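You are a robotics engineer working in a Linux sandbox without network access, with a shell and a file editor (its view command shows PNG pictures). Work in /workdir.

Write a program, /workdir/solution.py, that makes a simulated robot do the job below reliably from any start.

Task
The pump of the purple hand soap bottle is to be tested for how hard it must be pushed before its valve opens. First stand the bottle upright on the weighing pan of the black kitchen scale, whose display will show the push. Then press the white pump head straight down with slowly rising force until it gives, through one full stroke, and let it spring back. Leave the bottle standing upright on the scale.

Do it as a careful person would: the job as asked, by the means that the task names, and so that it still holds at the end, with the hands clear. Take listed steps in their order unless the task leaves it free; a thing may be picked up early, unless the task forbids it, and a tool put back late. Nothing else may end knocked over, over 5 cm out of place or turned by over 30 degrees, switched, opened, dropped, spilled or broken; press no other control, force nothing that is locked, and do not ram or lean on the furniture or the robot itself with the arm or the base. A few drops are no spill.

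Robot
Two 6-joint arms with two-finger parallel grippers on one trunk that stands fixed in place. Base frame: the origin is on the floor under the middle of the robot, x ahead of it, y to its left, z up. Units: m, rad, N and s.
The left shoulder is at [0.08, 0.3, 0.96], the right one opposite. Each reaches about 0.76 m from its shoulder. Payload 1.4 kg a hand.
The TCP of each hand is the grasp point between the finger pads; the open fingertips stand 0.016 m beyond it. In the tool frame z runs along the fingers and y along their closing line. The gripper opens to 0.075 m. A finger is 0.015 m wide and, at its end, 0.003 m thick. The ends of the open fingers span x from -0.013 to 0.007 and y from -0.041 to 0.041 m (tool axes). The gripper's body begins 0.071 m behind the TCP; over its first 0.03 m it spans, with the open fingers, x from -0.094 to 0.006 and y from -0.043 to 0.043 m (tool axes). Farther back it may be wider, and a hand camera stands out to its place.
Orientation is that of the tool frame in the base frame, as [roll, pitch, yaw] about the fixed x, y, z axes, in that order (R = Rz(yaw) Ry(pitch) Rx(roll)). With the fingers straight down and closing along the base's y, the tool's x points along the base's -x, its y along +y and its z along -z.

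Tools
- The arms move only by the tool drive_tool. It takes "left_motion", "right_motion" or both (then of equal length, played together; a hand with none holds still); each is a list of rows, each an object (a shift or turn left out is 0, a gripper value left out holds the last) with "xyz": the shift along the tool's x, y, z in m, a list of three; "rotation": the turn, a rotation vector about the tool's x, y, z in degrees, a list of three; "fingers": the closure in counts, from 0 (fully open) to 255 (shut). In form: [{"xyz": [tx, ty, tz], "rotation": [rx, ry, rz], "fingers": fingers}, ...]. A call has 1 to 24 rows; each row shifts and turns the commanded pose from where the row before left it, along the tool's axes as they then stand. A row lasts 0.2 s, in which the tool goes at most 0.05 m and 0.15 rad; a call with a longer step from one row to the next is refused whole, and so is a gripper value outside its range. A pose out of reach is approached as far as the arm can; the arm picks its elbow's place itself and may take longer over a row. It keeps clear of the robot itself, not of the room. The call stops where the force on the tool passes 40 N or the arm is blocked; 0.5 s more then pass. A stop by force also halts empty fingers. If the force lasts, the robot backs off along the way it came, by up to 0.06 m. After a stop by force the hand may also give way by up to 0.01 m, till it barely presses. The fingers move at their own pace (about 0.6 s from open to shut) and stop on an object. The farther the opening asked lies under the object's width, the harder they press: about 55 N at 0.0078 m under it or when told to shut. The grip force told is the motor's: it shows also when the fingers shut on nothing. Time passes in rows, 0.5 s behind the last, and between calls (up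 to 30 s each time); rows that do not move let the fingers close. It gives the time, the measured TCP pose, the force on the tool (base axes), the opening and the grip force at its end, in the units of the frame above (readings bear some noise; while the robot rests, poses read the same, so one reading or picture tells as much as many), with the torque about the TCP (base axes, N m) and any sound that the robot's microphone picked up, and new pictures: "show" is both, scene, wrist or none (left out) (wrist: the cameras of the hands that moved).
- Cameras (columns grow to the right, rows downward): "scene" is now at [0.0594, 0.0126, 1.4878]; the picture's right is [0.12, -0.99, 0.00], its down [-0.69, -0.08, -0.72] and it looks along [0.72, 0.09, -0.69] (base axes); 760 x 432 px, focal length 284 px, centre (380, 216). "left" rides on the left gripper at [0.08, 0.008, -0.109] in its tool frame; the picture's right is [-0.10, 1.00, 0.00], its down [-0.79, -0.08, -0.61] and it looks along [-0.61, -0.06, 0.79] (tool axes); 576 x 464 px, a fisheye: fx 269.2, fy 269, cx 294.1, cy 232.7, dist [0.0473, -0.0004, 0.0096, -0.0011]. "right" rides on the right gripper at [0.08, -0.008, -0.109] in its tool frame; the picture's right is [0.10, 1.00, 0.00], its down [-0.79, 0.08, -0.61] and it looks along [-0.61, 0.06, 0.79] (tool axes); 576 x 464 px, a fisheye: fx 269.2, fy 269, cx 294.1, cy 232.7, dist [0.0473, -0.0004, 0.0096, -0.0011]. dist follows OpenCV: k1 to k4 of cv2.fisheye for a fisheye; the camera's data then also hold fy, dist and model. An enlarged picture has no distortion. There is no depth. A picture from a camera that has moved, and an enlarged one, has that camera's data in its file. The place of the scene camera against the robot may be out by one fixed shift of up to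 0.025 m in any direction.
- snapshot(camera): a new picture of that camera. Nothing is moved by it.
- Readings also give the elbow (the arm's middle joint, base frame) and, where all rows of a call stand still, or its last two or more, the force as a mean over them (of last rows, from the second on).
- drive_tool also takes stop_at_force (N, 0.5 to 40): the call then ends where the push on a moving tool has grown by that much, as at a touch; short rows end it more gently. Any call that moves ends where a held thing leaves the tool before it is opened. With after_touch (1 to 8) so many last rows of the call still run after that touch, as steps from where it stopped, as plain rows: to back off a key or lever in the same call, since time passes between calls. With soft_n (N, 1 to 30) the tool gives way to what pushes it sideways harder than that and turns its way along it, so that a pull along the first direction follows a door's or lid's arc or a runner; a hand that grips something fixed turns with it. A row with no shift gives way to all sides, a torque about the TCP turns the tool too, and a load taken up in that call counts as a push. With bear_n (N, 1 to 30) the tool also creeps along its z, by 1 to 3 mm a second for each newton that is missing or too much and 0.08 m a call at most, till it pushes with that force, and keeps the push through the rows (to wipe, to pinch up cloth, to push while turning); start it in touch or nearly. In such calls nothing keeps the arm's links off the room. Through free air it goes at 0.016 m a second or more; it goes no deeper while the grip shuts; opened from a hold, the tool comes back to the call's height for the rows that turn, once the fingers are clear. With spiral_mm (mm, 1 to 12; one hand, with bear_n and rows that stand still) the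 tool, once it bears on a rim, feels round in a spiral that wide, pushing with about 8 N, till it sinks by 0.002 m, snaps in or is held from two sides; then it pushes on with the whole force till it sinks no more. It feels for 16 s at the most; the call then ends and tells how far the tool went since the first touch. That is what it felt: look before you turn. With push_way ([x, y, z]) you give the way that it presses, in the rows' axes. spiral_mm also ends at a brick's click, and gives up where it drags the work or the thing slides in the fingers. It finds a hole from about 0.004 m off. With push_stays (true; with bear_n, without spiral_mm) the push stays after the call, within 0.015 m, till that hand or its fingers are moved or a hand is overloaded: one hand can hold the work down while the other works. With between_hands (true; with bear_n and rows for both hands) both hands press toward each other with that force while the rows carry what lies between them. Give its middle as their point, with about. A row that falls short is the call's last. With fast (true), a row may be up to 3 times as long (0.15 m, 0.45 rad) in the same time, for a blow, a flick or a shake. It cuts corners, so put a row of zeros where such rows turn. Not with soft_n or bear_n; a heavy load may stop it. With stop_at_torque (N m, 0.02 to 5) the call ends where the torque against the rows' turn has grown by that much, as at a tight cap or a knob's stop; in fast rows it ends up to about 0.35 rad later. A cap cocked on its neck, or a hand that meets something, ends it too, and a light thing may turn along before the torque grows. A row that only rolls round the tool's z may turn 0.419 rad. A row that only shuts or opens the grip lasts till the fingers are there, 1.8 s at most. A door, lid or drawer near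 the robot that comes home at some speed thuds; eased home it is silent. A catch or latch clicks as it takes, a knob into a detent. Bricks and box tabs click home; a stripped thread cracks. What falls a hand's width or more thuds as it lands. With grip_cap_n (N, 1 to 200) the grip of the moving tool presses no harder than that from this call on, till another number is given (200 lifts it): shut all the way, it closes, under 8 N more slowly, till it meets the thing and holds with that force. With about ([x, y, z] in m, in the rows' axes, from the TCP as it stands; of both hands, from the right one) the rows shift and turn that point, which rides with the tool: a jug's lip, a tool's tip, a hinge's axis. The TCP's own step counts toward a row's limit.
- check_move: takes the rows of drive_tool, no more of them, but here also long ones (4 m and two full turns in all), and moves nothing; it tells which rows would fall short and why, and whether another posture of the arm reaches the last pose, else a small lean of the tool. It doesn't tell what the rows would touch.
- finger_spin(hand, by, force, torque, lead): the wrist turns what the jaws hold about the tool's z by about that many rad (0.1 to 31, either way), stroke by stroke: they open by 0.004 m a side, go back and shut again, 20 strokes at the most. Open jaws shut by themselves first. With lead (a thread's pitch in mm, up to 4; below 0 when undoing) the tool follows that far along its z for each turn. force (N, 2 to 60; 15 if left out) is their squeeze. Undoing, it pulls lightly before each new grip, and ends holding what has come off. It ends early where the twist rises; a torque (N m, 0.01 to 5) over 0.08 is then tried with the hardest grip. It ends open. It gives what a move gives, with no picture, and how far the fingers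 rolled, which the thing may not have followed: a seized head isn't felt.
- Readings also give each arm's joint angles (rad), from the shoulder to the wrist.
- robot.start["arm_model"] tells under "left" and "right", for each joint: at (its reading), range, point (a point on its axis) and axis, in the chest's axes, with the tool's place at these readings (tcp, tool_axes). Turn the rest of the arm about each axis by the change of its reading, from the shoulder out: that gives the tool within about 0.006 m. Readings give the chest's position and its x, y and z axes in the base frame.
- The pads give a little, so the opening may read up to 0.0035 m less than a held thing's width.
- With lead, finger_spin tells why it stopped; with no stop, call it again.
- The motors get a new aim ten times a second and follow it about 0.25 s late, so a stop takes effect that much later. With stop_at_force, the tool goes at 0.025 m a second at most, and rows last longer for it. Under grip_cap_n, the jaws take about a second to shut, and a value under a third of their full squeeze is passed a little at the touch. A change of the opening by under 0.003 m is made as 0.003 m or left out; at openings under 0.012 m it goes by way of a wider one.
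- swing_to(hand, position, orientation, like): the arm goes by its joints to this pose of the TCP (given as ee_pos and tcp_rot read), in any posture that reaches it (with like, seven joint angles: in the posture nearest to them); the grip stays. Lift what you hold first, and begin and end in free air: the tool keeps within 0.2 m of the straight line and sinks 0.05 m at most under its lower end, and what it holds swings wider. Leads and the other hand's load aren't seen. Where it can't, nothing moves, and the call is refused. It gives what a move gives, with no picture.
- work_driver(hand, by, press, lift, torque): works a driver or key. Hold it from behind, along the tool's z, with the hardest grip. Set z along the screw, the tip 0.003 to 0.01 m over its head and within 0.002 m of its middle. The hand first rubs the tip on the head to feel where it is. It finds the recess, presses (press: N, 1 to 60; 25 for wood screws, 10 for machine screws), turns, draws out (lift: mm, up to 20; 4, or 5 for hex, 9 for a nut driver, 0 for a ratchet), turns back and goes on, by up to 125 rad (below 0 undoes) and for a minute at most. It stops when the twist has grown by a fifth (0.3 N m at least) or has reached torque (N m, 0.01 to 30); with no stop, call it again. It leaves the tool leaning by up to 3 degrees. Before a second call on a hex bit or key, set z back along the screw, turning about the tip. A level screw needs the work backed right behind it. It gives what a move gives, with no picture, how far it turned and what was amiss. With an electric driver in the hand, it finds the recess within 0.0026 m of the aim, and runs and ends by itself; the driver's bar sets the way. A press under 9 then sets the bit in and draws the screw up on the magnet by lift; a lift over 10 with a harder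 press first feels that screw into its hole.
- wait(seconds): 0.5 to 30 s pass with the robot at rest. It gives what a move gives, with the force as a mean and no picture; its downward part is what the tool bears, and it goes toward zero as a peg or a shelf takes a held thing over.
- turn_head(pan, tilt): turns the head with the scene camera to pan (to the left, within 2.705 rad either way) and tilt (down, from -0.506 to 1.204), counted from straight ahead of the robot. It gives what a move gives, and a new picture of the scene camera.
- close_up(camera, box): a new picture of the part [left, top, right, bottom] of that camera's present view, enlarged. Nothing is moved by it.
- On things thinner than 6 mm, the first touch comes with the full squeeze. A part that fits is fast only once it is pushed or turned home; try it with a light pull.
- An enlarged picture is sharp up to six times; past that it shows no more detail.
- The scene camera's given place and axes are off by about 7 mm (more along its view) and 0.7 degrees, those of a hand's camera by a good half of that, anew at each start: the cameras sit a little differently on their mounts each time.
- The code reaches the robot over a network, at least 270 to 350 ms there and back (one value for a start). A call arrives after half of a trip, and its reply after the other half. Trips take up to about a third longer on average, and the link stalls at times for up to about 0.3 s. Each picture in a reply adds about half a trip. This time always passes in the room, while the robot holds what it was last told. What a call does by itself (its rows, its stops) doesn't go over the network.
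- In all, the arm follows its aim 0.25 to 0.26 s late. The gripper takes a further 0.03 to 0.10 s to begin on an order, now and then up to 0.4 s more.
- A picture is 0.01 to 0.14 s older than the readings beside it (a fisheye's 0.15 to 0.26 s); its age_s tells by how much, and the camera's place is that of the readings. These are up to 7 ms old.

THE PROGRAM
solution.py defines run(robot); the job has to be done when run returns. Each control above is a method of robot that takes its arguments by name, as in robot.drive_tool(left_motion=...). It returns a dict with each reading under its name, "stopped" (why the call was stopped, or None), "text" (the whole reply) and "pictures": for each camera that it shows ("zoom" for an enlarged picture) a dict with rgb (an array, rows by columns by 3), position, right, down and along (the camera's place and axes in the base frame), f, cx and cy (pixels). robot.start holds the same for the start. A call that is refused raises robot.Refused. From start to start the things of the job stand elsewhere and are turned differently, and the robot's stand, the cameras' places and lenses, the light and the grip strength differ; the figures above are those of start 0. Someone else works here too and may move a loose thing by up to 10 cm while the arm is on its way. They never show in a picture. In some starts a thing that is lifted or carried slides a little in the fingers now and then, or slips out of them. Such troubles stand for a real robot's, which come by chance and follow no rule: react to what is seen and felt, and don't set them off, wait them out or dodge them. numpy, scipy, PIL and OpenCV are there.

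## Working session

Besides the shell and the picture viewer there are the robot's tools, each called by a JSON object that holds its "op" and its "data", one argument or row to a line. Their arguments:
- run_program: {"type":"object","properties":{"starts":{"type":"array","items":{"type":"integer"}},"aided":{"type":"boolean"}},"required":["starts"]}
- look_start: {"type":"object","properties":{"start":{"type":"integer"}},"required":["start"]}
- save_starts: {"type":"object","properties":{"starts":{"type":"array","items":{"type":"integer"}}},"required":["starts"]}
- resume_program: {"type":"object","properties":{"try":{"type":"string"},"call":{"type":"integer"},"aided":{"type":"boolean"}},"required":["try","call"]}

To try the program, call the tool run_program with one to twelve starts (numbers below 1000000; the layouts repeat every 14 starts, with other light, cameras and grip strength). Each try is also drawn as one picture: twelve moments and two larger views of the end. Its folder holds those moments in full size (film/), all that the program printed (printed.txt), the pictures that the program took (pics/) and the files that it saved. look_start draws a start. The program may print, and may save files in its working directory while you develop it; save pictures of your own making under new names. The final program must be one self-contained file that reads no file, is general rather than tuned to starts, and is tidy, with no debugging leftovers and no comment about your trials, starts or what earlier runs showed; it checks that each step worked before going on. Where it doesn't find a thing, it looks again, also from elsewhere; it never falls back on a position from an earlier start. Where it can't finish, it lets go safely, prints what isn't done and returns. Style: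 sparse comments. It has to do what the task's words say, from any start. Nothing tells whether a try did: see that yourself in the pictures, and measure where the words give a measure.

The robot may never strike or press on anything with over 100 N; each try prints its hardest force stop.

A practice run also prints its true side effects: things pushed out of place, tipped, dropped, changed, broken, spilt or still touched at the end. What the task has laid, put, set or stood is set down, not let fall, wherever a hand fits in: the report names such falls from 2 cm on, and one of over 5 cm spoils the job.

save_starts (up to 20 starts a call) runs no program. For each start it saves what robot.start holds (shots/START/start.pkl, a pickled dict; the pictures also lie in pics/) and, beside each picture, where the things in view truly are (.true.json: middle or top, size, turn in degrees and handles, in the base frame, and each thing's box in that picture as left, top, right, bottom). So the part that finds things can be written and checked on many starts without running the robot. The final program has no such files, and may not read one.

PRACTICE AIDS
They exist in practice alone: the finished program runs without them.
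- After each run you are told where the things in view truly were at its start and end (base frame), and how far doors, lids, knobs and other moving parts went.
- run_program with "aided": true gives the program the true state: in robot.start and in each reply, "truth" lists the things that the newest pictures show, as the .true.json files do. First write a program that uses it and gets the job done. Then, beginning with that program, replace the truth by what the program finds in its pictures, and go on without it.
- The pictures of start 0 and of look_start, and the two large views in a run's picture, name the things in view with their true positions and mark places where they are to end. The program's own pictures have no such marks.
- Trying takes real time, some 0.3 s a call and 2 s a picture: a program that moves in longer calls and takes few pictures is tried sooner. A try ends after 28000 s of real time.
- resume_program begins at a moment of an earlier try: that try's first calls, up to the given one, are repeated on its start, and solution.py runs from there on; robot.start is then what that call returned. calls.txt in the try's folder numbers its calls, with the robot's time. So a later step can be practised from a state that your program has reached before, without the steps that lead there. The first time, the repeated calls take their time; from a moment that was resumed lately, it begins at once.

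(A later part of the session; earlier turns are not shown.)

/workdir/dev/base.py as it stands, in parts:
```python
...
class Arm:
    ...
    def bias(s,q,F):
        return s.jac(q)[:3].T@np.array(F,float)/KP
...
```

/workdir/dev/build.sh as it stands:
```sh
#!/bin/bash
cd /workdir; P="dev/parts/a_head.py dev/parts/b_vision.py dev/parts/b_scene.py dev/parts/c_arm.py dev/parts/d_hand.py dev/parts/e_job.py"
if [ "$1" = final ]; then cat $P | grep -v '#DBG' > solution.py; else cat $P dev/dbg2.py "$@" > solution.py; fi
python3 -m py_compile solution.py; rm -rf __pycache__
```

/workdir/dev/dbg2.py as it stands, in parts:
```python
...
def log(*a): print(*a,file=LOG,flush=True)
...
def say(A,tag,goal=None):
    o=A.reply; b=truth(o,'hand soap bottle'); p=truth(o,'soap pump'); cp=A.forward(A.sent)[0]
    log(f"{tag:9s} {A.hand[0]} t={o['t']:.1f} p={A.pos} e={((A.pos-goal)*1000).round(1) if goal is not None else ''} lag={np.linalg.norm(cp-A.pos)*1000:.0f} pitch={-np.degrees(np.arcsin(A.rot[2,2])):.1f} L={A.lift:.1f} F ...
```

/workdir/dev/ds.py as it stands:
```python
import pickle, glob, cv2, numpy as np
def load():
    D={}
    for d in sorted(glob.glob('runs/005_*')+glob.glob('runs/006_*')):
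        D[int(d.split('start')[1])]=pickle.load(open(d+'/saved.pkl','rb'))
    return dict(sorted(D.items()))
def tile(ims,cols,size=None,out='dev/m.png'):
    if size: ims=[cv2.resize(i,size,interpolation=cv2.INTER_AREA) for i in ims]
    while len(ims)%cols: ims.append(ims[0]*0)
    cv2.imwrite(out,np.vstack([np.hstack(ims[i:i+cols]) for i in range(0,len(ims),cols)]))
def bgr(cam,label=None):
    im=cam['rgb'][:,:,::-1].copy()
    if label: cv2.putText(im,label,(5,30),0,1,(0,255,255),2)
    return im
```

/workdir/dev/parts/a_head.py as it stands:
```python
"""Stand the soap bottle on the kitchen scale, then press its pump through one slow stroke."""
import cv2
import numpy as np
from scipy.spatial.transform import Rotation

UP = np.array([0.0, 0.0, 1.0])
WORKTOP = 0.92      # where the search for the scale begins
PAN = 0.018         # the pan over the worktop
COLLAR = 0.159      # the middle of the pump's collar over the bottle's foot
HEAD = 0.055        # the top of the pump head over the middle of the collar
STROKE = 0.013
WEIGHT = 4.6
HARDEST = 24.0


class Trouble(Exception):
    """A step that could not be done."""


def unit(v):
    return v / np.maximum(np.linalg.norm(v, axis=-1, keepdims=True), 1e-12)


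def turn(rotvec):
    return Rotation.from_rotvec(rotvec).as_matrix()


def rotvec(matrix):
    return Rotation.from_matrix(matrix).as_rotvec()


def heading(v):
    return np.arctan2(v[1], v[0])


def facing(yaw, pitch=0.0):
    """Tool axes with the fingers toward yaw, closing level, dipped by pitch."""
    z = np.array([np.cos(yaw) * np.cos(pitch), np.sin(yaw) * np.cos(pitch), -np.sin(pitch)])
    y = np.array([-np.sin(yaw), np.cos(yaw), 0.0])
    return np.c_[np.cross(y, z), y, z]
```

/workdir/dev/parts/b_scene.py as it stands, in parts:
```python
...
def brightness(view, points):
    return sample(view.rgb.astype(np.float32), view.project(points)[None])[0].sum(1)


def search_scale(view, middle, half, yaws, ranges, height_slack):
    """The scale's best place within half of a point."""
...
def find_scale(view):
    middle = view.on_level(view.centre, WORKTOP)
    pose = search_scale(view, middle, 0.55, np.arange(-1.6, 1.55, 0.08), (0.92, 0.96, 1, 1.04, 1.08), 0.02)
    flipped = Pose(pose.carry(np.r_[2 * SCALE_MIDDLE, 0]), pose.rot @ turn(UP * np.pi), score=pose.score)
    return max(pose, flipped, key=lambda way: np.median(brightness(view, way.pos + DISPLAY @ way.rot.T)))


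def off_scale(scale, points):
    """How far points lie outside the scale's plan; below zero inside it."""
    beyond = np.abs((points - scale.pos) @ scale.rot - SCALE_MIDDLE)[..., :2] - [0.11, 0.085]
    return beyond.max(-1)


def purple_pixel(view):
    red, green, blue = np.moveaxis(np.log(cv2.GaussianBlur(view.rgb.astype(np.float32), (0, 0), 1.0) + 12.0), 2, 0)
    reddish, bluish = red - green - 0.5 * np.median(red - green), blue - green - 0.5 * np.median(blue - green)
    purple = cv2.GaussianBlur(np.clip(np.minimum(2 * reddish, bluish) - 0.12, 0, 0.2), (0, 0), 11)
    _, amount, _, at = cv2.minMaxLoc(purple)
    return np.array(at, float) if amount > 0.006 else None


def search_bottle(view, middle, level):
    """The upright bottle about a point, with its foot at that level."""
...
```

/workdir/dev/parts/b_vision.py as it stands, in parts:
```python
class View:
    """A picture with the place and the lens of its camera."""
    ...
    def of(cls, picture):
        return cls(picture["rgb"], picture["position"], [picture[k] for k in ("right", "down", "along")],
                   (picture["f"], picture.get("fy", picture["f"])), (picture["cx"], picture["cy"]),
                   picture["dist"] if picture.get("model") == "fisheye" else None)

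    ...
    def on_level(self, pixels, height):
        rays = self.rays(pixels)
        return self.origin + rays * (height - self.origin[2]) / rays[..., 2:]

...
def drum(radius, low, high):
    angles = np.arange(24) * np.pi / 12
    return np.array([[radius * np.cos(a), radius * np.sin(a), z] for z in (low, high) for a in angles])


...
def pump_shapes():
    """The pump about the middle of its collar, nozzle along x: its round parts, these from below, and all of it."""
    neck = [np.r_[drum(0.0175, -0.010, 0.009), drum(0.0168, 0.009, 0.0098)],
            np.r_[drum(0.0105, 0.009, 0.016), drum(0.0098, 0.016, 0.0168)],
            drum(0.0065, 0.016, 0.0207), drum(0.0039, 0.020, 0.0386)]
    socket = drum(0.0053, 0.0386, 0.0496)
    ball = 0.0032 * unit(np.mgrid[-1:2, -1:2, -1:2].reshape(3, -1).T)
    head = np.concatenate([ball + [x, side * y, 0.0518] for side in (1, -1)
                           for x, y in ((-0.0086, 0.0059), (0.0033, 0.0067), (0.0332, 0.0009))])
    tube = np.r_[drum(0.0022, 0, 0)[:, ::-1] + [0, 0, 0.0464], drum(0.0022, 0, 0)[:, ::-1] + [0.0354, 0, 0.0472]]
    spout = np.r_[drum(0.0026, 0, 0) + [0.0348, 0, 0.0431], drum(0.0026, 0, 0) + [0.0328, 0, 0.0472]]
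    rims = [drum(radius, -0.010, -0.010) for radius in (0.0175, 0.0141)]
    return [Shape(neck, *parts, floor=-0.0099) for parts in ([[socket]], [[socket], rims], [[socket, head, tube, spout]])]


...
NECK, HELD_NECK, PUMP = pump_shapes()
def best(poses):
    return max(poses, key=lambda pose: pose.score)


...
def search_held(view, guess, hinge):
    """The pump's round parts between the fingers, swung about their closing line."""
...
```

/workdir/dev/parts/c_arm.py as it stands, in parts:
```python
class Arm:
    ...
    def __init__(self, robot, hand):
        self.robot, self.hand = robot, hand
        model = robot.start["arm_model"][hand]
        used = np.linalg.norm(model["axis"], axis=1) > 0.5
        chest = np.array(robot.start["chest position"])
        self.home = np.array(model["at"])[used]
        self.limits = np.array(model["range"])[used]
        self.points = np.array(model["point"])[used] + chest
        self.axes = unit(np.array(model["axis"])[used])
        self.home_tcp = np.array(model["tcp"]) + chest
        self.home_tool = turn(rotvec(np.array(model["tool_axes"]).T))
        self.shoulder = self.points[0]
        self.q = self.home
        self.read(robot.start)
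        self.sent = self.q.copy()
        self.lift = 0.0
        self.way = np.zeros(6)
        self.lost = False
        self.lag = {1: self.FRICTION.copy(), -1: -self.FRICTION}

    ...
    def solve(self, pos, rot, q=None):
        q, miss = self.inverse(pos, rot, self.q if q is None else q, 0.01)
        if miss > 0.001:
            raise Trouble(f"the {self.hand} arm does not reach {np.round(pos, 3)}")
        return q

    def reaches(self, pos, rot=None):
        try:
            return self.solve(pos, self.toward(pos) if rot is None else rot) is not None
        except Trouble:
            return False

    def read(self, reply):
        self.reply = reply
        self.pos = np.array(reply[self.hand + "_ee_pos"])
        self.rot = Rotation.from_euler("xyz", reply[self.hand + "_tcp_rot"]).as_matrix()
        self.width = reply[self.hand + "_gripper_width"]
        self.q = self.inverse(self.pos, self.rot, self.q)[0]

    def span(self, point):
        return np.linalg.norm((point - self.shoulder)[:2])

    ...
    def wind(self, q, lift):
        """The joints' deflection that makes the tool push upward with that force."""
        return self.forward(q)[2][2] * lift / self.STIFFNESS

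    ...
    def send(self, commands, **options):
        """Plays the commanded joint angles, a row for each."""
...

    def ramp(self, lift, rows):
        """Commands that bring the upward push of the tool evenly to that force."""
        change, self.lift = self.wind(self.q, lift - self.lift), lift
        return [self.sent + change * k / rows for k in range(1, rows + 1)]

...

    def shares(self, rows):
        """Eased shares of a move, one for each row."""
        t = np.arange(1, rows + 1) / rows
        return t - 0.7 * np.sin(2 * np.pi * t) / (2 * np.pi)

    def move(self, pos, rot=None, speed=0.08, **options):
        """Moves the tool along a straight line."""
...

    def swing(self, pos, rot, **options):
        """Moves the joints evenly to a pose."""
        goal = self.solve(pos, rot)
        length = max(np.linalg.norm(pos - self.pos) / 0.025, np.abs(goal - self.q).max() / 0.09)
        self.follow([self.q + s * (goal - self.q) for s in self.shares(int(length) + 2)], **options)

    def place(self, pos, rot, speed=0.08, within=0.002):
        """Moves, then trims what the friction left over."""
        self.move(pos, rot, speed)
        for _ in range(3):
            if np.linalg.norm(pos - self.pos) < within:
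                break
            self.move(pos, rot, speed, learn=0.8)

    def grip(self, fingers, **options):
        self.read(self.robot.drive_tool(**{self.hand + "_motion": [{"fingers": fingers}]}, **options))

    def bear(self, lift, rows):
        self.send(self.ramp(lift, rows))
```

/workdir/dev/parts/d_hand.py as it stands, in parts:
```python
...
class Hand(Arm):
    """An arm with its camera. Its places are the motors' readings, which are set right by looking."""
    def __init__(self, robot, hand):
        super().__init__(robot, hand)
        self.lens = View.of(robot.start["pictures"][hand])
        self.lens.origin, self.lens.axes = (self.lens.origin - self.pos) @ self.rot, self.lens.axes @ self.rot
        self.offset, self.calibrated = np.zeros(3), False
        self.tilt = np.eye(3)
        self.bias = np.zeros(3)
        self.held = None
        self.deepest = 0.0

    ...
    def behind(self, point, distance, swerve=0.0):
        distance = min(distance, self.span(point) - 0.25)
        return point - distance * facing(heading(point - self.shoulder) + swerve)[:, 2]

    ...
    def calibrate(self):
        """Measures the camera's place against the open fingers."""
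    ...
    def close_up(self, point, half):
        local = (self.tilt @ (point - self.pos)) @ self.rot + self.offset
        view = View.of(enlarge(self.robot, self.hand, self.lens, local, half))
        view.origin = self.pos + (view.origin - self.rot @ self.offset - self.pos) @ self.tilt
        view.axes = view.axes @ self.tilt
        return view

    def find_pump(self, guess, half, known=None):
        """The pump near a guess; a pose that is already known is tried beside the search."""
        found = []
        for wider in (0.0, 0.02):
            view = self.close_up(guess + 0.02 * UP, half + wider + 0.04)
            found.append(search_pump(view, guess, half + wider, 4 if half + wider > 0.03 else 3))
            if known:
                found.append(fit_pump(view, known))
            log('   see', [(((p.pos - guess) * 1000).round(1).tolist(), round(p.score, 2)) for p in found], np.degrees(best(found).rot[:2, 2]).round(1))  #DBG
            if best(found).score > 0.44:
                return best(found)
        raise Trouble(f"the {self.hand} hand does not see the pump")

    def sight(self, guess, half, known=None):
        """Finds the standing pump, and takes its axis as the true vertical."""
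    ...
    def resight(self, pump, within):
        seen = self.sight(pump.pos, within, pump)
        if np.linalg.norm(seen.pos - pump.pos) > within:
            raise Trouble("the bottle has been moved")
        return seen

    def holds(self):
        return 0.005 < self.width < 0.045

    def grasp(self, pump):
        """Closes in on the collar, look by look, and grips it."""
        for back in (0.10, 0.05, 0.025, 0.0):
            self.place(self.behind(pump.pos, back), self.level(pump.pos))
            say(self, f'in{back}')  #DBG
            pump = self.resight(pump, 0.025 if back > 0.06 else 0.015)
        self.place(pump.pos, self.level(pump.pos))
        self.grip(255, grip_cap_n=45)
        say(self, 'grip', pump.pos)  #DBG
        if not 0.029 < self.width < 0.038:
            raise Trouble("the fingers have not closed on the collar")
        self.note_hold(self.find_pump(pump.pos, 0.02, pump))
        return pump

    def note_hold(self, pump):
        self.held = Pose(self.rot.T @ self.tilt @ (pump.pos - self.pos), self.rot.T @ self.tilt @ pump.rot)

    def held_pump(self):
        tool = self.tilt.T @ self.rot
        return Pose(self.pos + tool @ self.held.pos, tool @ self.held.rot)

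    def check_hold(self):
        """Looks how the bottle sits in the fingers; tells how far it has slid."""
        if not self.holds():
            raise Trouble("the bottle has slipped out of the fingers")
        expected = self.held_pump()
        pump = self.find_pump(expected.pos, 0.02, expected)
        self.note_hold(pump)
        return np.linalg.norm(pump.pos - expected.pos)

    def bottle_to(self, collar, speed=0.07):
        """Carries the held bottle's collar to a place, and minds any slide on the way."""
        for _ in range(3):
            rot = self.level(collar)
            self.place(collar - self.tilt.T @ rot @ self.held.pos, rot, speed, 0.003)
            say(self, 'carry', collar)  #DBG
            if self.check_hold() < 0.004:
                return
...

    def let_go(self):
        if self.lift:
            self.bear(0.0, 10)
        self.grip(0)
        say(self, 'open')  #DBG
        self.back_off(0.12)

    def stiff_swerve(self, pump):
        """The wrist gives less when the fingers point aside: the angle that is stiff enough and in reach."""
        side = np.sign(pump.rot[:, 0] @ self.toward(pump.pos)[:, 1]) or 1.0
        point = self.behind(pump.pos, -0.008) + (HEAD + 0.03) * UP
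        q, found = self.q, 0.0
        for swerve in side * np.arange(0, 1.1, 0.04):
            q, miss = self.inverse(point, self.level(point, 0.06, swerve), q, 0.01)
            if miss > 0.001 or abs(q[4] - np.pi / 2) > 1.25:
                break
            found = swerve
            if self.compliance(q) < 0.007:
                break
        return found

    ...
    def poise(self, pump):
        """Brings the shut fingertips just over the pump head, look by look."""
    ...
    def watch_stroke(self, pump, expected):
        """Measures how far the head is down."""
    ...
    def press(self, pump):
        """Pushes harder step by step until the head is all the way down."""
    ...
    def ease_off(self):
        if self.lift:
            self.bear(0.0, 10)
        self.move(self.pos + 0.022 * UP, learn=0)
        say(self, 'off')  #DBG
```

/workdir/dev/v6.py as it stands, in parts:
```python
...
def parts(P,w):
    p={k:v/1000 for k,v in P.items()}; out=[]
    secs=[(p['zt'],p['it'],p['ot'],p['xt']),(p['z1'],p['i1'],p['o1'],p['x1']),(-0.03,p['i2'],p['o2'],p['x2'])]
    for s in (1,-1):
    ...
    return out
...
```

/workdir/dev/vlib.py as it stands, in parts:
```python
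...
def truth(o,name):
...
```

```bash
cd /workdir; cat > dev/w7.py <<'E'
exec(open('dev/vlib.py').read())
import json,time
def loadpic(p):
    j=json.load(open(p+'.json')); j['rgb']=cv2.imread(p+'.png')[:,:,::-1].copy(); return j
D=(('157',[0.6376,-0.0695,1.0764],1,(-1.5,-1.4)),('163',[0.6392,-0.0703,1.10],1,(-1.5,-1.4)),('164',[0.6392,-0.0703,1.10],1,(-1.5,-1.4)),('026',[ 0.7068,-0.1243,1.0693],-1,(1.5,-3)),('058',[0.7077,-0.1249,1.0725],-1,(1.0,-3.2)),('086',[0.7041,-0.1111,1.0726],-1,(1.5,-3.2)),('113',[0.7537,-0.1123,1.0712],-1,(2.2,-2.4)),('120',[0.7555,-0.1119,1.1018],-1,(2.2,-2.4)))
V=[View.of(loadpic(f'runs/019_start21/pics/{d[0]}_zoom')) for d in D]
for zo,ri in ((-0.010,0.0141),(-0.0096,0.0141),(-0.0096,0.0137),(-0.0096,0.0145),(-0.0093,0.0141),(-0.0093,0.0145)):
    HELD_NECK.parts[-2]=np.c_[drum(0.0175,zo,zo),np.zeros(48)]; HELD_NECK.parts[-1]=np.c_[drum(ri,-0.01,-0.01),np.zeros(48)]
    out=[]
    for (name,guess,sy,t0),view in zip(D,V):
        guess=np.array(guess); F=facing(heading(guess-[0.08,0.3*sy,0])); p=search_held(view,guess,F[:,1])
        out.append((p.score,(np.degrees(p.rot[:2,2])-t0)@F[:2,2]))
    out=np.array(out); print(zo,ri,out[:,0].round(2),out[:,0].mean().round(3),out[:,1].round(1))
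E
python3 dev/w7.py
```

```text
-0.01 0.0141 [0.66 0.6  0.53 0.63 0.66 0.68 0.64 0.65] 0.632 [3.2 7.7 9.2 3.4 4.4 4.1 2.7 2.7]
-0.0096 0.0141 [0.62 0.6  0.55 0.61 0.61 0.65 0.63 0.62] 0.613 [ 2.8  7.3  7.3 -2.   3.8  2.7  2.   2.3]
-0.0096 0.0137 [0.57 0.54 0.53 0.61 0.56 0.57 0.6  0.56] 0.565 [-1.6  7.   5.1 -2.2 -1.5  4.1 -2.8 -2.9]
-0.0096 0.0145 [0.69 0.64 0.56 0.64 0.66 0.71 0.66 0.65] 0.651 [2.6 8.3 8.9 2.6 3.9 2.8 2.  2.2]
-0.0093 0.0141 [0.57 0.56 0.54 0.62 0.57 0.6  0.6  0.56] 0.576 [-0.2  3.3  5.  -2.3 -1.3  2.6 -2.7  2.2]
-0.0093 0.0145 [0.68 0.62 0.57 0.63 0.62 0.69 0.63 0.66] 0.637 [ 1.9  7.9  8.  -1.9 -0.4  2.   1.   1.3]
```

```bash
cd /workdir; python3 - <<'E'
s=open('dev/parts/b_vision.py').read()
s=s.replace("rims = [drum(radius, -0.010, -0.010) for radius in (0.0175, 0.0141)]","rims = [drum(0.0175, -0.0096, -0.0096), drum(0.0145, -0.010, -0.010)]")
open('dev/parts/b_vision.py','w').write(s)

s=open('dev/parts/c_arm.py').read()
a=s.index("    def ramp("); b=s.index("    def shares(")
s=s[:a]+'''    def lead(self, loaded=False):
        """How far each joint's command must run ahead, for the way that it last went."""
        return np.where(self.way > 0, *self.lag[loaded])

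    def follow(self, path, learn=0.5, lift=None):
        """Runs through these joint angles; a new lift is taken up before the move, or given up after it."""
        begin = last = self.q
        lead = self.sent - self.q - self.wind(self.q, self.lift)
        lift = self.lift if lift is None else lift
        most, ramp = max(lift, self.lift), np.linspace(self.lift, lift, 9)[1:]
        rows = [(q, most) for q in path]
        if lift > self.lift:
            rows = [(begin, share) for share in ramp] + rows
        elif lift < self.lift:
            rows += [(path[-1], share) for share in ramp]
        commands = []
        for q, self.lift in rows:
            moves = np.abs(q - last) > 0.0015
            self.way = np.where(moves, np.sign(q - last), self.way)
            last = np.where(moves, q, last)
            lead = np.where(moves, self.lead(most > 0), lead)
            commands.append(q + self.wind(q, self.lift) + lead)
        self.send(commands)
        miss = learn * np.clip(path[-1] - self.q, -0.012, 0.012) * (last != begin) * (not self.lost)
        self.lag[most > 0] += miss * [self.way > 0, self.way < 0]

    def settle(self):
        """In free air, recovers the command that a stop has changed."""
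        if self.lost:
            self.sent, self.lost = self.q + self.lead(), False

'''+s[b:]
s=s.replace("self.lag = {1: self.FRICTION.copy(), -1: -self.FRICTION}","self.lag = {loaded: np.array([self.FRICTION, -self.FRICTION]) for loaded in (False, True)}")
s=s.replace('''    def swing(self, pos, rot, **options):''','''    def swing(self, pos, rot):''').replace("self.shares(int(length) + 2)], **options)","self.shares(int(length) + 2)])")
s=s.replace('''    def place(self, pos, rot, speed=0.08, within=0.002):
        """Moves, then trims what the friction left over."""
        self.move(pos, rot, speed)
''','''    def place(self, pos, rot, speed=0.08, within=0.002, lift=None):
        """Moves, then trims what the friction left over."""
        self.move(pos, rot, speed, lift=lift)
''')
s=s.replace('''        self.send(self.ramp(lift, rows))
''','''        """Brings the upward push of the tool evenly to that force."""
        change, self.lift = self.wind(self.q, lift - self.lift), lift
        self.send([self.sent + change * k / rows for k in range(1, rows + 1)])
''')
open('dev/parts/c_arm.py','w').write(s)

s=open('dev/parts/d_hand.py').read()
a=s.index("    def holds("); b=s.index("    def stiff_swerve(")
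s=s[:a]+'''    def holds(self):
        return 0.005 < self.width < 0.045

    def on_collar(self):
        return 0.029 < self.width < 0.038

    def tool(self):
        return self.tilt.T @ self.rot

    def collar(self):
        return self.pos + self.tool() @ self.held

    def foot(self):
        return self.collar() + COLLAR * self.tool() @ [np.cos(self.dip), 0, np.sin(self.dip)]

    def grasp(self, pump):
        """Closes in on the collar, look by look, and grips it over its whole height."""
        for back in (0.10, 0.05, 0.025, 0.0):
            self.place(self.behind(pump.pos, back), self.level(pump.pos))
            say(self, f'in{back}')  #DBG
            pump = self.resight(pump, 0.025 if back > 0.06 else 0.015)
        self.place(self.behind(pump.pos, -0.002) - 0.0025 * UP, self.level(pump.pos))
        self.grip(255, grip_cap_n=GRIP)
        say(self, 'grip', pump.pos)  #DBG
        self.held, self.dip = (pump.pos - self.pos) @ self.tool(), -np.arcsin(self.tool()[2, 2])
        if not self.on_collar():
            raise Trouble("the fingers have not closed on the collar")
        self.check_hold()

    def check_hold(self):
        """Looks how the bottle sits in the fingers; tells whether that is as before."""
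        if not self.holds():
            raise Trouble("the bottle has slipped out of the fingers")
        before, tool = self.foot(), self.tool()
        if not self.on_collar():
            self.held[0] = max(self.held[0], 0.02)
        for _ in range(2):
            pump = search_held(self.close_up(self.collar() + 0.01 * UP, 0.06), self.collar(), tool[:, 1])
            log('   held', ((pump.pos - self.pos) @ tool * 1000).round(1), round(pump.score, 2), np.degrees([-np.arcsin(pump.rot[:, 2] @ tool[:, 2]), self.dip]).round(1))  #DBG
            if pump.score > 0.45:
                self.held, dip = (pump.pos - self.pos) @ tool, -np.arcsin(pump.rot[:, 2] @ tool[:, 2])
                self.dip = dip if abs(dip - self.dip) > 0.1 else self.dip
                break
        return np.linalg.norm(self.foot() - before) < 0.006

    def holding(self, foot):
        """The pose of the tool in which the held bottle is upright, with its foot at that place."""
        rot = self.level(foot, self.dip)
        return foot + COLLAR * UP - self.tilt.T @ rot @ self.held, rot

    def bottle_to(self, foot, speed):
        """Carries the bottle to a place; tells whether it got there without sliding."""
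        pos, rot = self.holding(foot)
        self.solve(pos, rot)
        try:
            self.place(pos, rot, speed, 0.004, lift=WEIGHT)
        except Trouble as trouble:
            print(f"While carrying, {trouble}")
            log('STOP', trouble)  #DBG
        say(self, 'carry', pos)  #DBG
        return self.check_hold() and self.lift > 0

    def set_down(self, level):
        """Rights the bottle over its foot, lowers it to that level and lets the ground take its weight."""
        foot = self.foot()
        if np.linalg.norm((self.collar() - foot)[:2]) > 0.012:
            self.move(*self.holding(foot), 0.04, learn=0)
            say(self, 'right')  #DBG
        pos, rot = self.holding(np.r_[foot[:2], level])
        self.move(pos, rot, 0.03, learn=0, lift=0.0)
        say(self, 'down', pos)  #DBG
        if self.pos[2] < pos[2] - 0.03:
            raise Trouble("the bottle does not come to stand")

    def let_go(self):
        self.move(self.pos, learn=0, lift=0.0)
        self.grip(0)
        say(self, 'open')  #DBG

'''+s[b:]
s=s.replace("        self.held = None\n","        self.held, self.dip = np.zeros(3), 0.0\n")
s=s.replace("self.grip(255, grip_cap_n=45)","self.grip(255, grip_cap_n=GRIP)")
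s=s.replace('''            if best(found).score > 0.44:
                return best(found)''','''            if best(found).score > enough:
                return best(found)''').replace("for wider in (0.0, 0.02):","for wider, enough in ((0.0, 0.54), (0.02, 0.45)):")
s=s.replace('''    def let_go(self):
        self.move(self.pos, learn=0, lift=0.0)
''','''    def let_go(self):
        if self.lift:
            self.bear(0.0, 10)
''')
open('dev/parts/d_hand.py','w').write(s)

s=open('dev/parts/a_head.py').read()
s=s.replace("WEIGHT = 4.6\n","WEIGHT = 4.6\nGRIP = 45.0\n")
open('dev/parts/a_head.py','w').write(s)
E
cat > dev/parts/e_job.py <<'E'
class Job:
    """Places of the scale and the bottle are those seen by the scene camera; a hand's bias converts them."""

    def __init__(self, robot):
        self.robot = robot
        self.hands = [Hand(robot, side) for side in ("left", "right")]
        self.overview = self.scale = self.bottle = None
        self.placed = self.sprung_back = False

    def attempt(self, step, *arguments):
        try:
            step(*arguments)
        except (Trouble, self.robot.Refused) as trouble:
            print(f"Trouble: {trouble}")
            log('TROUBLE', trouble)  #DBG

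    def survey(self):
        self.placed = False
        for pan, tilt in ((0.0, 0.8), (0.4, 0.7), (-0.4, 0.7), (0.0, 1.05), (0.0, 0.55)):
            self.overview = View.of(self.robot.turn_head(pan=pan, tilt=tilt)["pictures"]["scene"])
            self.scale = find_scale(self.overview)
            log('scale', self.scale.pos, round(np.degrees(heading(self.scale.rot[:, 0])), 1), round(self.scale.score, 2))  #DBG
            if self.scale.score > 0.55 and self.spot_bottle(self.overview):
                self.placed = self.on_pan()
                return
        raise Trouble("the scale and the standing bottle are not both seen")

    def spot_bottle(self, view):
        pixel = purple_pixel(view)
        if pixel is None:
            return False
        middle = view.on_level(pixel, self.scale.pos[2] + 0.055)
        bottle = search_bottle(view, middle, self.scale.pos[2])
        if off_scale(self.scale, bottle.pos) > 0:
            bottle = search_bottle(view, middle, self.scale.pos[2] - PAN)
        log('bottle', bottle.pos, ((bottle.pos - self.scale.pos) * 1000).round(), round(np.degrees(heading(bottle.rot[:, 0]))), round(bottle.score, 2))  #DBG
        if bottle.score > 0.25:
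            self.bottle = bottle
        return bottle.score > 0.25

    def track_scale(self):
        """Looks at the scale again, as far as the arm leaves it in view."""
        view = View.of(self.robot.snapshot(camera="scene")["pictures"]["scene"])
        yaws = heading(self.scale.rot[:, 0]) + 0.07 * np.arange(-7, 8)
        seen = search_scale(view, self.scale.pos, 0.13, yaws, (1,), 1e-6)
        log('track', ((seen.pos - self.scale.pos) * 1000).round(1), round(seen.score, 2))  #DBG
        if seen.score > 0.45:
            self.scale = seen
        return view

    def on_pan(self):
        return np.linalg.norm(self.bottle.pos - self.scale.pos) < 0.03 and off_scale(self.scale, self.bottle.pos) < 0

    def come_near(self, hand):
        """Brings the hand before the bottle, and finds the pump with both cameras at one time."""
        hand.calibrate()
        for back, rise in ((0.2, 0.0), (0.18, 0.0), (0.15, 0.03), (0.15, -0.02)):
            before = self.bottle.pos
            collar = before + hand.bias + COLLAR * UP
            hand.swing(hand.behind(collar, back) + rise * UP, hand.level(collar))
            say(hand, 'near')  #DBG
            self.spot_bottle(self.track_scale())
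            if np.linalg.norm(self.bottle.pos - before) < 0.02:
                hand.calibrate()
                with suppress(Trouble):
                    return hand.sight(collar, 0.06)
        raise Trouble("the pump is not found on the bottle")

    def over(self, hand, spot):
        """Where the hand is to hold the bottle's foot over a spot."""
        return np.r_[spot[:2], self.scale.pos[2] + CLEARANCE] + hand.bias

    def serves(self, hand, spot):
        collar = self.over(hand, spot) + COLLAR * UP
        return hand.reaches(hand.behind(collar, -0.005), hand.level(collar))

    def choose_spot(self, hand):
        """The pan, or else a bare place on the worktop where the other hand can take over."""
        for short in np.arange(0, 0.021, 0.005):
            if self.serves(hand, hand.behind(self.scale.pos, short)):
                return hand.behind(self.scale.pos, short)
        other = self.hands[hand is self.hands[0]]
        level = np.r_[self.bottle.pos[:2], self.scale.pos[2] - PAN]
        ring = drum(0.05, 0, 0)
        plain = np.median(brightness(self.overview, self.scale.pos + 3.4 * ring))
        for shift in sorted(np.mgrid[-0.2:0.21:0.01, -0.2:0.21:0.01, 0:1].reshape(3, -1).T, key=np.linalg.norm):
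            spot = level + shift
            if 0.38 < other.span(spot) < 0.67 and 0.36 < hand.span(spot) < 0.69 and off_scale(self.scale, spot) > 0.07:
                free = np.linalg.norm(spot + ring - level, axis=1) > 0.06
                if np.all(brightness(self.overview, spot + ring)[free] > 0.4 * plain):
                    return spot
        raise Trouble("neither hand reaches the pan")

    def choose_carrier(self):
        spot = self.bottle.pos
        able = [hand for hand in self.hands if hand.span(spot) > 0.35 and self.serves(hand, spot)]
        if not able:
            return min(self.hands, key=lambda hand: hand.span(spot))
        return min(able, key=lambda hand: max(hand.span(spot), hand.span(self.scale.pos)))

    def bring_bottle(self):
        hand = self.choose_carrier()
        try:
            pump = self.come_near(hand)
            hand.bias = pump.pos - self.bottle.pos - COLLAR * UP
            self.choose_spot(hand)
            hand.grasp(pump)
            hand.bias = hand.foot() - self.bottle.pos
            log('bias', hand.bias, np.degrees(rotvec(hand.tilt)).round(1))  #DBG
            self.carry(hand)
        finally:
            if hand.holds():
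                on_scale = off_scale(self.scale, hand.foot() - hand.bias) < 0
                self.attempt(hand.set_down, self.scale.pos[2] - PAN * (not on_scale) + hand.bias[2])
            self.attempt(hand.let_go)
            self.withdraw(hand)

    def carry(self, hand):
        """Lifts the bottle and takes it over its spot; one that slides off the collar goes only as far as even ground."""
        spot, speed = self.bottle.pos, 0.04
        for _ in range(10):
            arrived = hand.bottle_to(self.over(hand, spot), speed)
            foot = hand.foot() - hand.bias
            if not hand.on_collar() and abs(off_scale(self.scale, foot)) > 0.045:
                return
            if not arrived:
                spot, speed = foot, 0.04
                continue
            self.track_scale()
            spot, speed = self.choose_spot(hand), 0.08
            if np.linalg.norm((spot - foot)[:2]) < 0.01:
                return
        raise Trouble("the bottle does not get to its place")

    def press_pump(self):
        hand = min(self.hands, key=lambda hand: max(hand.span(self.bottle.pos), 0.85 - hand.span(self.bottle.pos)))
        try:
            pump = self.come_near(hand)
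            if not self.on_pan():
                raise Trouble("the bottle is off the pan")
            pump = hand.poise(pump)
            try:
                pump = hand.press(pump)
            finally:
                hand.ease_off()
            self.sprung_back = hand.watch_stroke(hand.find_pump(pump.pos, 0.02), 0.0).stroke < 0.002
        finally:
            self.withdraw(hand)

    def withdraw(self, hand):
        self.attempt(hand.back_off, 0.12)
        self.attempt(hand.park)
        self.attempt(hand.grip, 0)

    def pressed(self):
        return any(hand.deepest > 0.9 * STROKE for hand in self.hands)

    def next_step(self):
        self.survey()
        if not self.placed:
            self.bring_bottle()
        elif not self.pressed():
            self.placed = False
            self.press_pump()

    def run(self):
        for hand in self.hands:
            self.attempt(hand.park)
        for _ in range(ROUNDS):
            self.attempt(self.next_step)
            if self.placed and self.pressed():
                break
        else:
            self.attempt(self.survey)
        missing = [text for text, done in (("the bottle is not seen standing on the pan", self.placed),
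                                           ("the pump has not been pressed through a full stroke", self.pressed()),
                                           ("the pump was not seen to spring back", self.sprung_back)) if not done]
        print("Not done: " + "; ".join(missing) if missing else "Done")


def run(robot):
    Job(robot).run()
E
python3 - <<'E'
s=open('/workdir/dev/parts/a_head.py').read()
s=s.replace('import cv2\n','from contextlib import suppress\n\nimport cv2\n').replace("HARDEST = 24.0\n","HARDEST = 24.0\nCLEARANCE = 0.016   # the carried bottle's foot over the pan\nROUNDS = 24\n")
open('/workdir/dev/parts/a_head.py','w').write(s)
E
dev/build.sh; grep -n "def back_off" -A8 dev/parts/d_hand.py
```

```text
37:    def back_off(self, distance):
38-        """Draws the fingers straight back, as far as the arm's fold allows."""
39-        way = unit(self.rot[:, 2] * [1, 1, 0])
40-        for length in np.arange(distance, 0, -0.01):
41-            if self.reaches(self.pos - length * way, self.rot):
42-                return self.move(self.pos - length * way)
43-
44-    def calibrate(self):
45-        """Measures the camera's place against the open fingers."""
```

{"op": "run_program", "data": {
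  "starts": [21,18,22,23],
  "aided": true
}}

```text
start 21: the program ran to its end; ended at 491 s after 278 calls; force stops 0; side effects: none; picture: runs/026_start21/film.png
truly, at the start (base frame, m): hand soap bottle middle [0.699, -0.13, 0.997], turned -90.0 degrees; kitchen scale pan top [0.717, 0.09, 0.932], turned -90.0 degrees; soap pump middle [0.702, -0.138, 1.121], slid to -0.0 (shut 0.0, open 0.013); disposal switch middle [0.368, -0.42, 0.78], turned to -6.0 degrees (shut -6.0, open 6.0); left base unit door middle [0.384, 0.281, 0.521], turned to 0.0 degrees (shut 0.0, open 108.0)
truly, at the end (base frame, m): hand soap bottle middle [0.727, 0.094, 1.015], turned 37.0 degrees; kitchen scale pan top [0.717, 0.09, 0.932], turned -90.0 degrees; soap pump middle [0.732, 0.101, 1.139], slid to -0.0 (shut 0.0, open 0.013); disposal switch middle [0.368, -0.42, 0.78], turned to -6.0 degrees (shut -6.0, open 6.0)
truly, parts that move: soap pump slides from 0 (shut) to 13 (open) mm: -0 at the start, -0 to 6.1 on the way, -0 at the end; disposal switch turns from -6 (shut) to 6 (open) degrees: -6 at the start, -6 to -6 on the way, -6 at the end; left base unit door turns from 0 (shut) to 108 (open) degrees: 0 at the start, 0 to 0 on the way, 0 at the end; kitchen scale tare button slides from 0 (shut) to 2 (open) mm: -0 at the start, -0 to -0 on the way, -0 at the end
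While carrying, the right arm was stopped: stopped in row 14 (right hand): the held thing left the tool; the commanded pose is now the measured one
While carrying, the right arm was stopped: stopped in row 14 (right hand): the held thing left the tool; the commanded pose is now the measured one
Trouble: the bottle has slipped out of the fingers
While carrying, the right arm was stopped: stopped in row 14 (right hand): the held thing left the tool; the commanded pose is now the measured one
Trouble: the bottle has slipped out of the fingers
While carrying, the left arm was stopped: stopped in row 2 (left hand): the arm was blocked; the commanded pose is now the measured one
Trouble: the bottle does not get to its place
Trouble: the left arm does not reach [0.726 0.094 1.168]
Trouble: the left arm does not reach [0.728 0.095 1.168]
Trouble: the left arm does not reach [0.731 0.091 1.173]
Not done: the pump was not seen to spring back

start 18: the program ran to its end; ended at 1157 s after 639 calls; force stops 0; side effects: spilled 3 ml or g; picture: runs/026_start18/film.png
truly, at the start (base frame, m): hand soap bottle middle [0.6, 0.019, 0.997], turned -90.0 degrees; kitchen scale pan top [0.618, 0.239, 0.932], turned -90.0 degrees; soap pump middle [0.603, 0.011, 1.121], slid to -0.0 (shut 0.0, open 0.013); kitchen scale tare button middle [0.514, 0.184, 0.933], slid to -0.0 (shut 0.0, open 0.002); disposal switch middle [0.318, -0.42, 0.78], turned to -6.0 degrees (shut -6.0, open 6.0); kitchen scale middle [0.6, 0.239, 0.923], turned -90.0 degrees; soap pump collar middle [0.6, 0.019, 1.009], turned -90.0 degrees
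truly, at the end (base frame, m): hand soap bottle middle [0.612, 0.209, 1.015], turned -33.0 degrees; kitchen scale pan top [0.618, 0.239, 0.932], turned -90.0 degrees; soap pump middle [0.62, 0.207, 1.139], slid to -0.0 (shut 0.0, open 0.013); kitchen scale tare button middle [0.514, 0.184, 0.933], slid to -0.0 (shut 0.0, open 0.002); soap pump collar middle [0.612, 0.209, 1.027], turned -33.0 degrees; kitchen scale middle [0.6, 0.239, 0.923], turned -90.0 degrees; disposal switch middle [0.318, -0.42, 0.78], turned to -6.0 degrees (shut -6.0, open 6.0); spray button middle [0.664, -0.633, 1.156], slid to -0.0 (shut 0.0, open 0.003); spray head middle [0.683, -0.644, 1.15], slid to -0.0 (shut 0.0, open 0.07)
truly, parts that move: soap pump slides from 0 (shut) to 13 (open) mm: -0 at the start, -0 to 12.8 on the way, -0 at the end; kitchen scale tare button slides from 0 (shut) to 2 (open) mm: -0 at the start, -0 to -0 on the way, -0 at the end; disposal switch turns from -6 (shut) to 6 (open) degrees: -6 at the start, -6 to -6 on the way, -6 at the end; spray button slides from 0 (shut) to 3 (open) mm: -0 at the start, -0 to -0 on the way, -0 at the end; spray head slides from 0 (shut) to 70 (open) mm: -0 at the start, -0 to -0 on the way, -0 at the end
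as stopped: stopped in row 10 (left hand): the arm was blocked; the commanded pose is now the measured one
While carrying, the left arm was stopped: stopped in row 11 (left hand): the arm was blocked; the commanded pose is now the measured one
While carrying, the left arm was stopped: stopped in row 10 (left hand): the arm was blocked; the commanded pose is now the measured one
While carrying, the left arm was stopped: stopped in row 10 (left hand): the arm was blocked; the commanded pose is now the measured one
While carrying, the left arm was stopped: stopped in row 11 (left hand): the arm was blocked; the commanded pose is now the measured one
While carrying, the left arm was stopped: stopped in row 11 (left hand): the arm was blocked; the commanded pose is now the measured one
While carrying, the left arm was stopped: stopped in row 10 (left hand): the arm was blocked; the commanded pose is now the measured one
Trouble: the bottle does not get to its place
While carrying, the left arm was stopped: stopped in row 13 (left hand): the held thing left the tool; the commanded pose is now the measured one
Trouble: the bottle has slipped out of the fingers
While carrying, the left arm was stopped: stopped in row 4 (left hand): the arm was blocked; the commanded pose is now the measured one
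While carrying, the left arm was stopped: stopped in row 14 (left hand): the arm was blocked; the commanded pose is now the measured one
While carrying, the left arm was stopped: stopped in row 11 (left hand): the arm was blocked; the commanded pose is now the measured one
While carrying, the left arm was stopped: stopped in row 11 (left hand): the arm was blocked; the commanded pose is now the measured one
While carrying, the left arm was stopped: stopped in row 5 (left hand): the arm was blocked; the commanded pose is now the measured one
While carrying, the left arm was stopped: stopped in row 11 (left hand): the arm was blocked; the commanded pose is now the measured one
While carrying, the left arm was stopped: stopped in row 5 (left hand): the arm was blocked; the commanded pose is now the measured one
While carrying, the left arm was stopped: stopped in row 12 (left hand): the arm was blocked; the commanded pose is now the measured one
While carrying, the left arm was stopped: stopped in row 6 (left hand): the arm was blocked; the commanded pose is now the measured one
Trouble: the bottle does not get to its place
Trouble: the left arm was stopped: out of reach
Done

start 22: the program ran to its end; ended at 150 s after 82 calls; force stops 0; side effects: none; picture: runs/026_start22/film.png
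truly, at the start (base frame, m): hand soap bottle middle [0.6, -0.203, 0.997], turned -90.0 degrees; kitchen scale pan top [0.618, 0.017, 0.932], turned -90.0 degrees; soap pump middle [0.603, -0.211, 1.121], slid to -0.0 (shut 0.0, open 0.013); disposal switch middle [0.318, -0.42, 0.78], turned to -6.0 degrees (shut -6.0, open 6.0); kitchen scale tare button middle [0.514, -0.038, 0.933], slid to -0.0 (shut 0.0, open 0.002); kitchen scale middle [0.6, 0.017, 0.923], turned -90.0 degrees; soap pump collar middle [0.6, -0.203, 1.009], turned -90.0 degrees
truly, at the end (base frame, m): hand soap bottle middle [0.618, 0.019, 1.015], turned -71.0 degrees; kitchen scale pan top [0.618, 0.017, 0.932], turned -90.0 degrees; soap pump middle [0.623, 0.012, 1.139], slid to -0.0 (shut 0.0, open 0.013); disposal switch middle [0.318, -0.42, 0.78], turned to -6.0 degrees (shut -6.0, open 6.0); spray button middle [0.664, -0.633, 1.156], slid to -0.0 (shut 0.0, open 0.003); spray head middle [0.683, -0.644, 1.15], slid to -0.0 (shut 0.0, open 0.07)
truly, parts that move: soap pump slides from 0 (shut) to 13 (open) mm: -0 at the start, -0 to 11.8 on the way, -0 at the end; disposal switch turns from -6 (shut) to 6 (open) degrees: -6 at the start, -6 to -6 on the way, -6 at the end; kitchen scale tare button slides from 0 (shut) to 2 (open) mm: -0 at the start, -0 to -0 on the way, -0 at the end; spray button slides from 0 (shut) to 3 (open) mm: -0 at the start, -0 to -0 on the way, -0 at the end; spray head slides from 0 (shut) to 70 (open) mm: -0 at the start, -0 to -0 on the way, -0 at the end
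Not done: the pump was not seen to spring back

start 23: the program ran to its end; ended at 218 s after 131 calls; force stops 0; side effects: none; picture: runs/026_start23/film.png
truly, at the start (base frame, m): hand soap bottle middle [0.502, -0.08, 0.997], turned -90.0 degrees; kitchen scale pan top [0.52, 0.14, 0.932], turned -90.0 degrees; soap pump middle [0.505, -0.088, 1.121], slid to -0.0 (shut 0.0, open 0.013); kitchen scale tare button middle [0.416, 0.085, 0.933], slid to -0.0 (shut 0.0, open 0.002); kitchen scale middle [0.502, 0.14, 0.923], turned -90.0 degrees; disposal switch middle [0.318, -0.37, 0.78], turned to -6.0 degrees (shut -6.0, open 6.0); soap pump collar middle [0.502, -0.08, 1.009], turned -90.0 degrees
truly, at the end (base frame, m): hand soap bottle middle [0.526, 0.115, 1.015], turned -72.0 degrees; kitchen scale pan top [0.52, 0.14, 0.932], turned -90.0 degrees; soap pump middle [0.531, 0.109, 1.139], slid to -0.0 (shut 0.0, open 0.013); disposal switch middle [0.318, -0.37, 0.78], turned to -6.0 degrees (shut -6.0, open 6.0); soap pump collar middle [0.526, 0.115, 1.027], turned -72.0 degrees; kitchen scale middle [0.502, 0.14, 0.923], turned -90.0 degrees; spray button middle [0.664, -0.583, 1.156], slid to -0.0 (shut 0.0, open 0.003); kitchen scale tare button middle [0.416, 0.085, 0.933], slid to -0.0 (shut 0.0, open 0.002); spray head middle [0.683, -0.594, 1.15], slid to -0.0 (shut 0.0, open 0.07)
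truly, parts that move: soap pump slides from 0 (shut) to 13 (open) mm: -0 at the start, -0 to 13 on the way, -0 at the end; kitchen scale tare button slides from 0 (shut) to 2 (open) mm: -0 at the start, -0 to -0 on the way, -0 at the end; disposal switch turns from -6 (shut) to 6 (open) degrees: -6 at the start, -6 to -6 on the way, -6 at the end; spray button slides from 0 (shut) to 3 (open) mm: -0 at the start, -0 to -0 on the way, -0 at the end; spray head slides from 0 (shut) to 70 (open) mm: -0 at the start, -0 to -0 on the way, -0 at the end
While carrying, the left arm was stopped: stopped in row 14 (left hand): the arm was blocked; the commanded pose is now the measured one
While carrying, the left arm was stopped: stopped in row 14 (left hand): the arm was blocked; the commanded pose is now the measured one
Trouble: the bottle does not get to its place
Done
```

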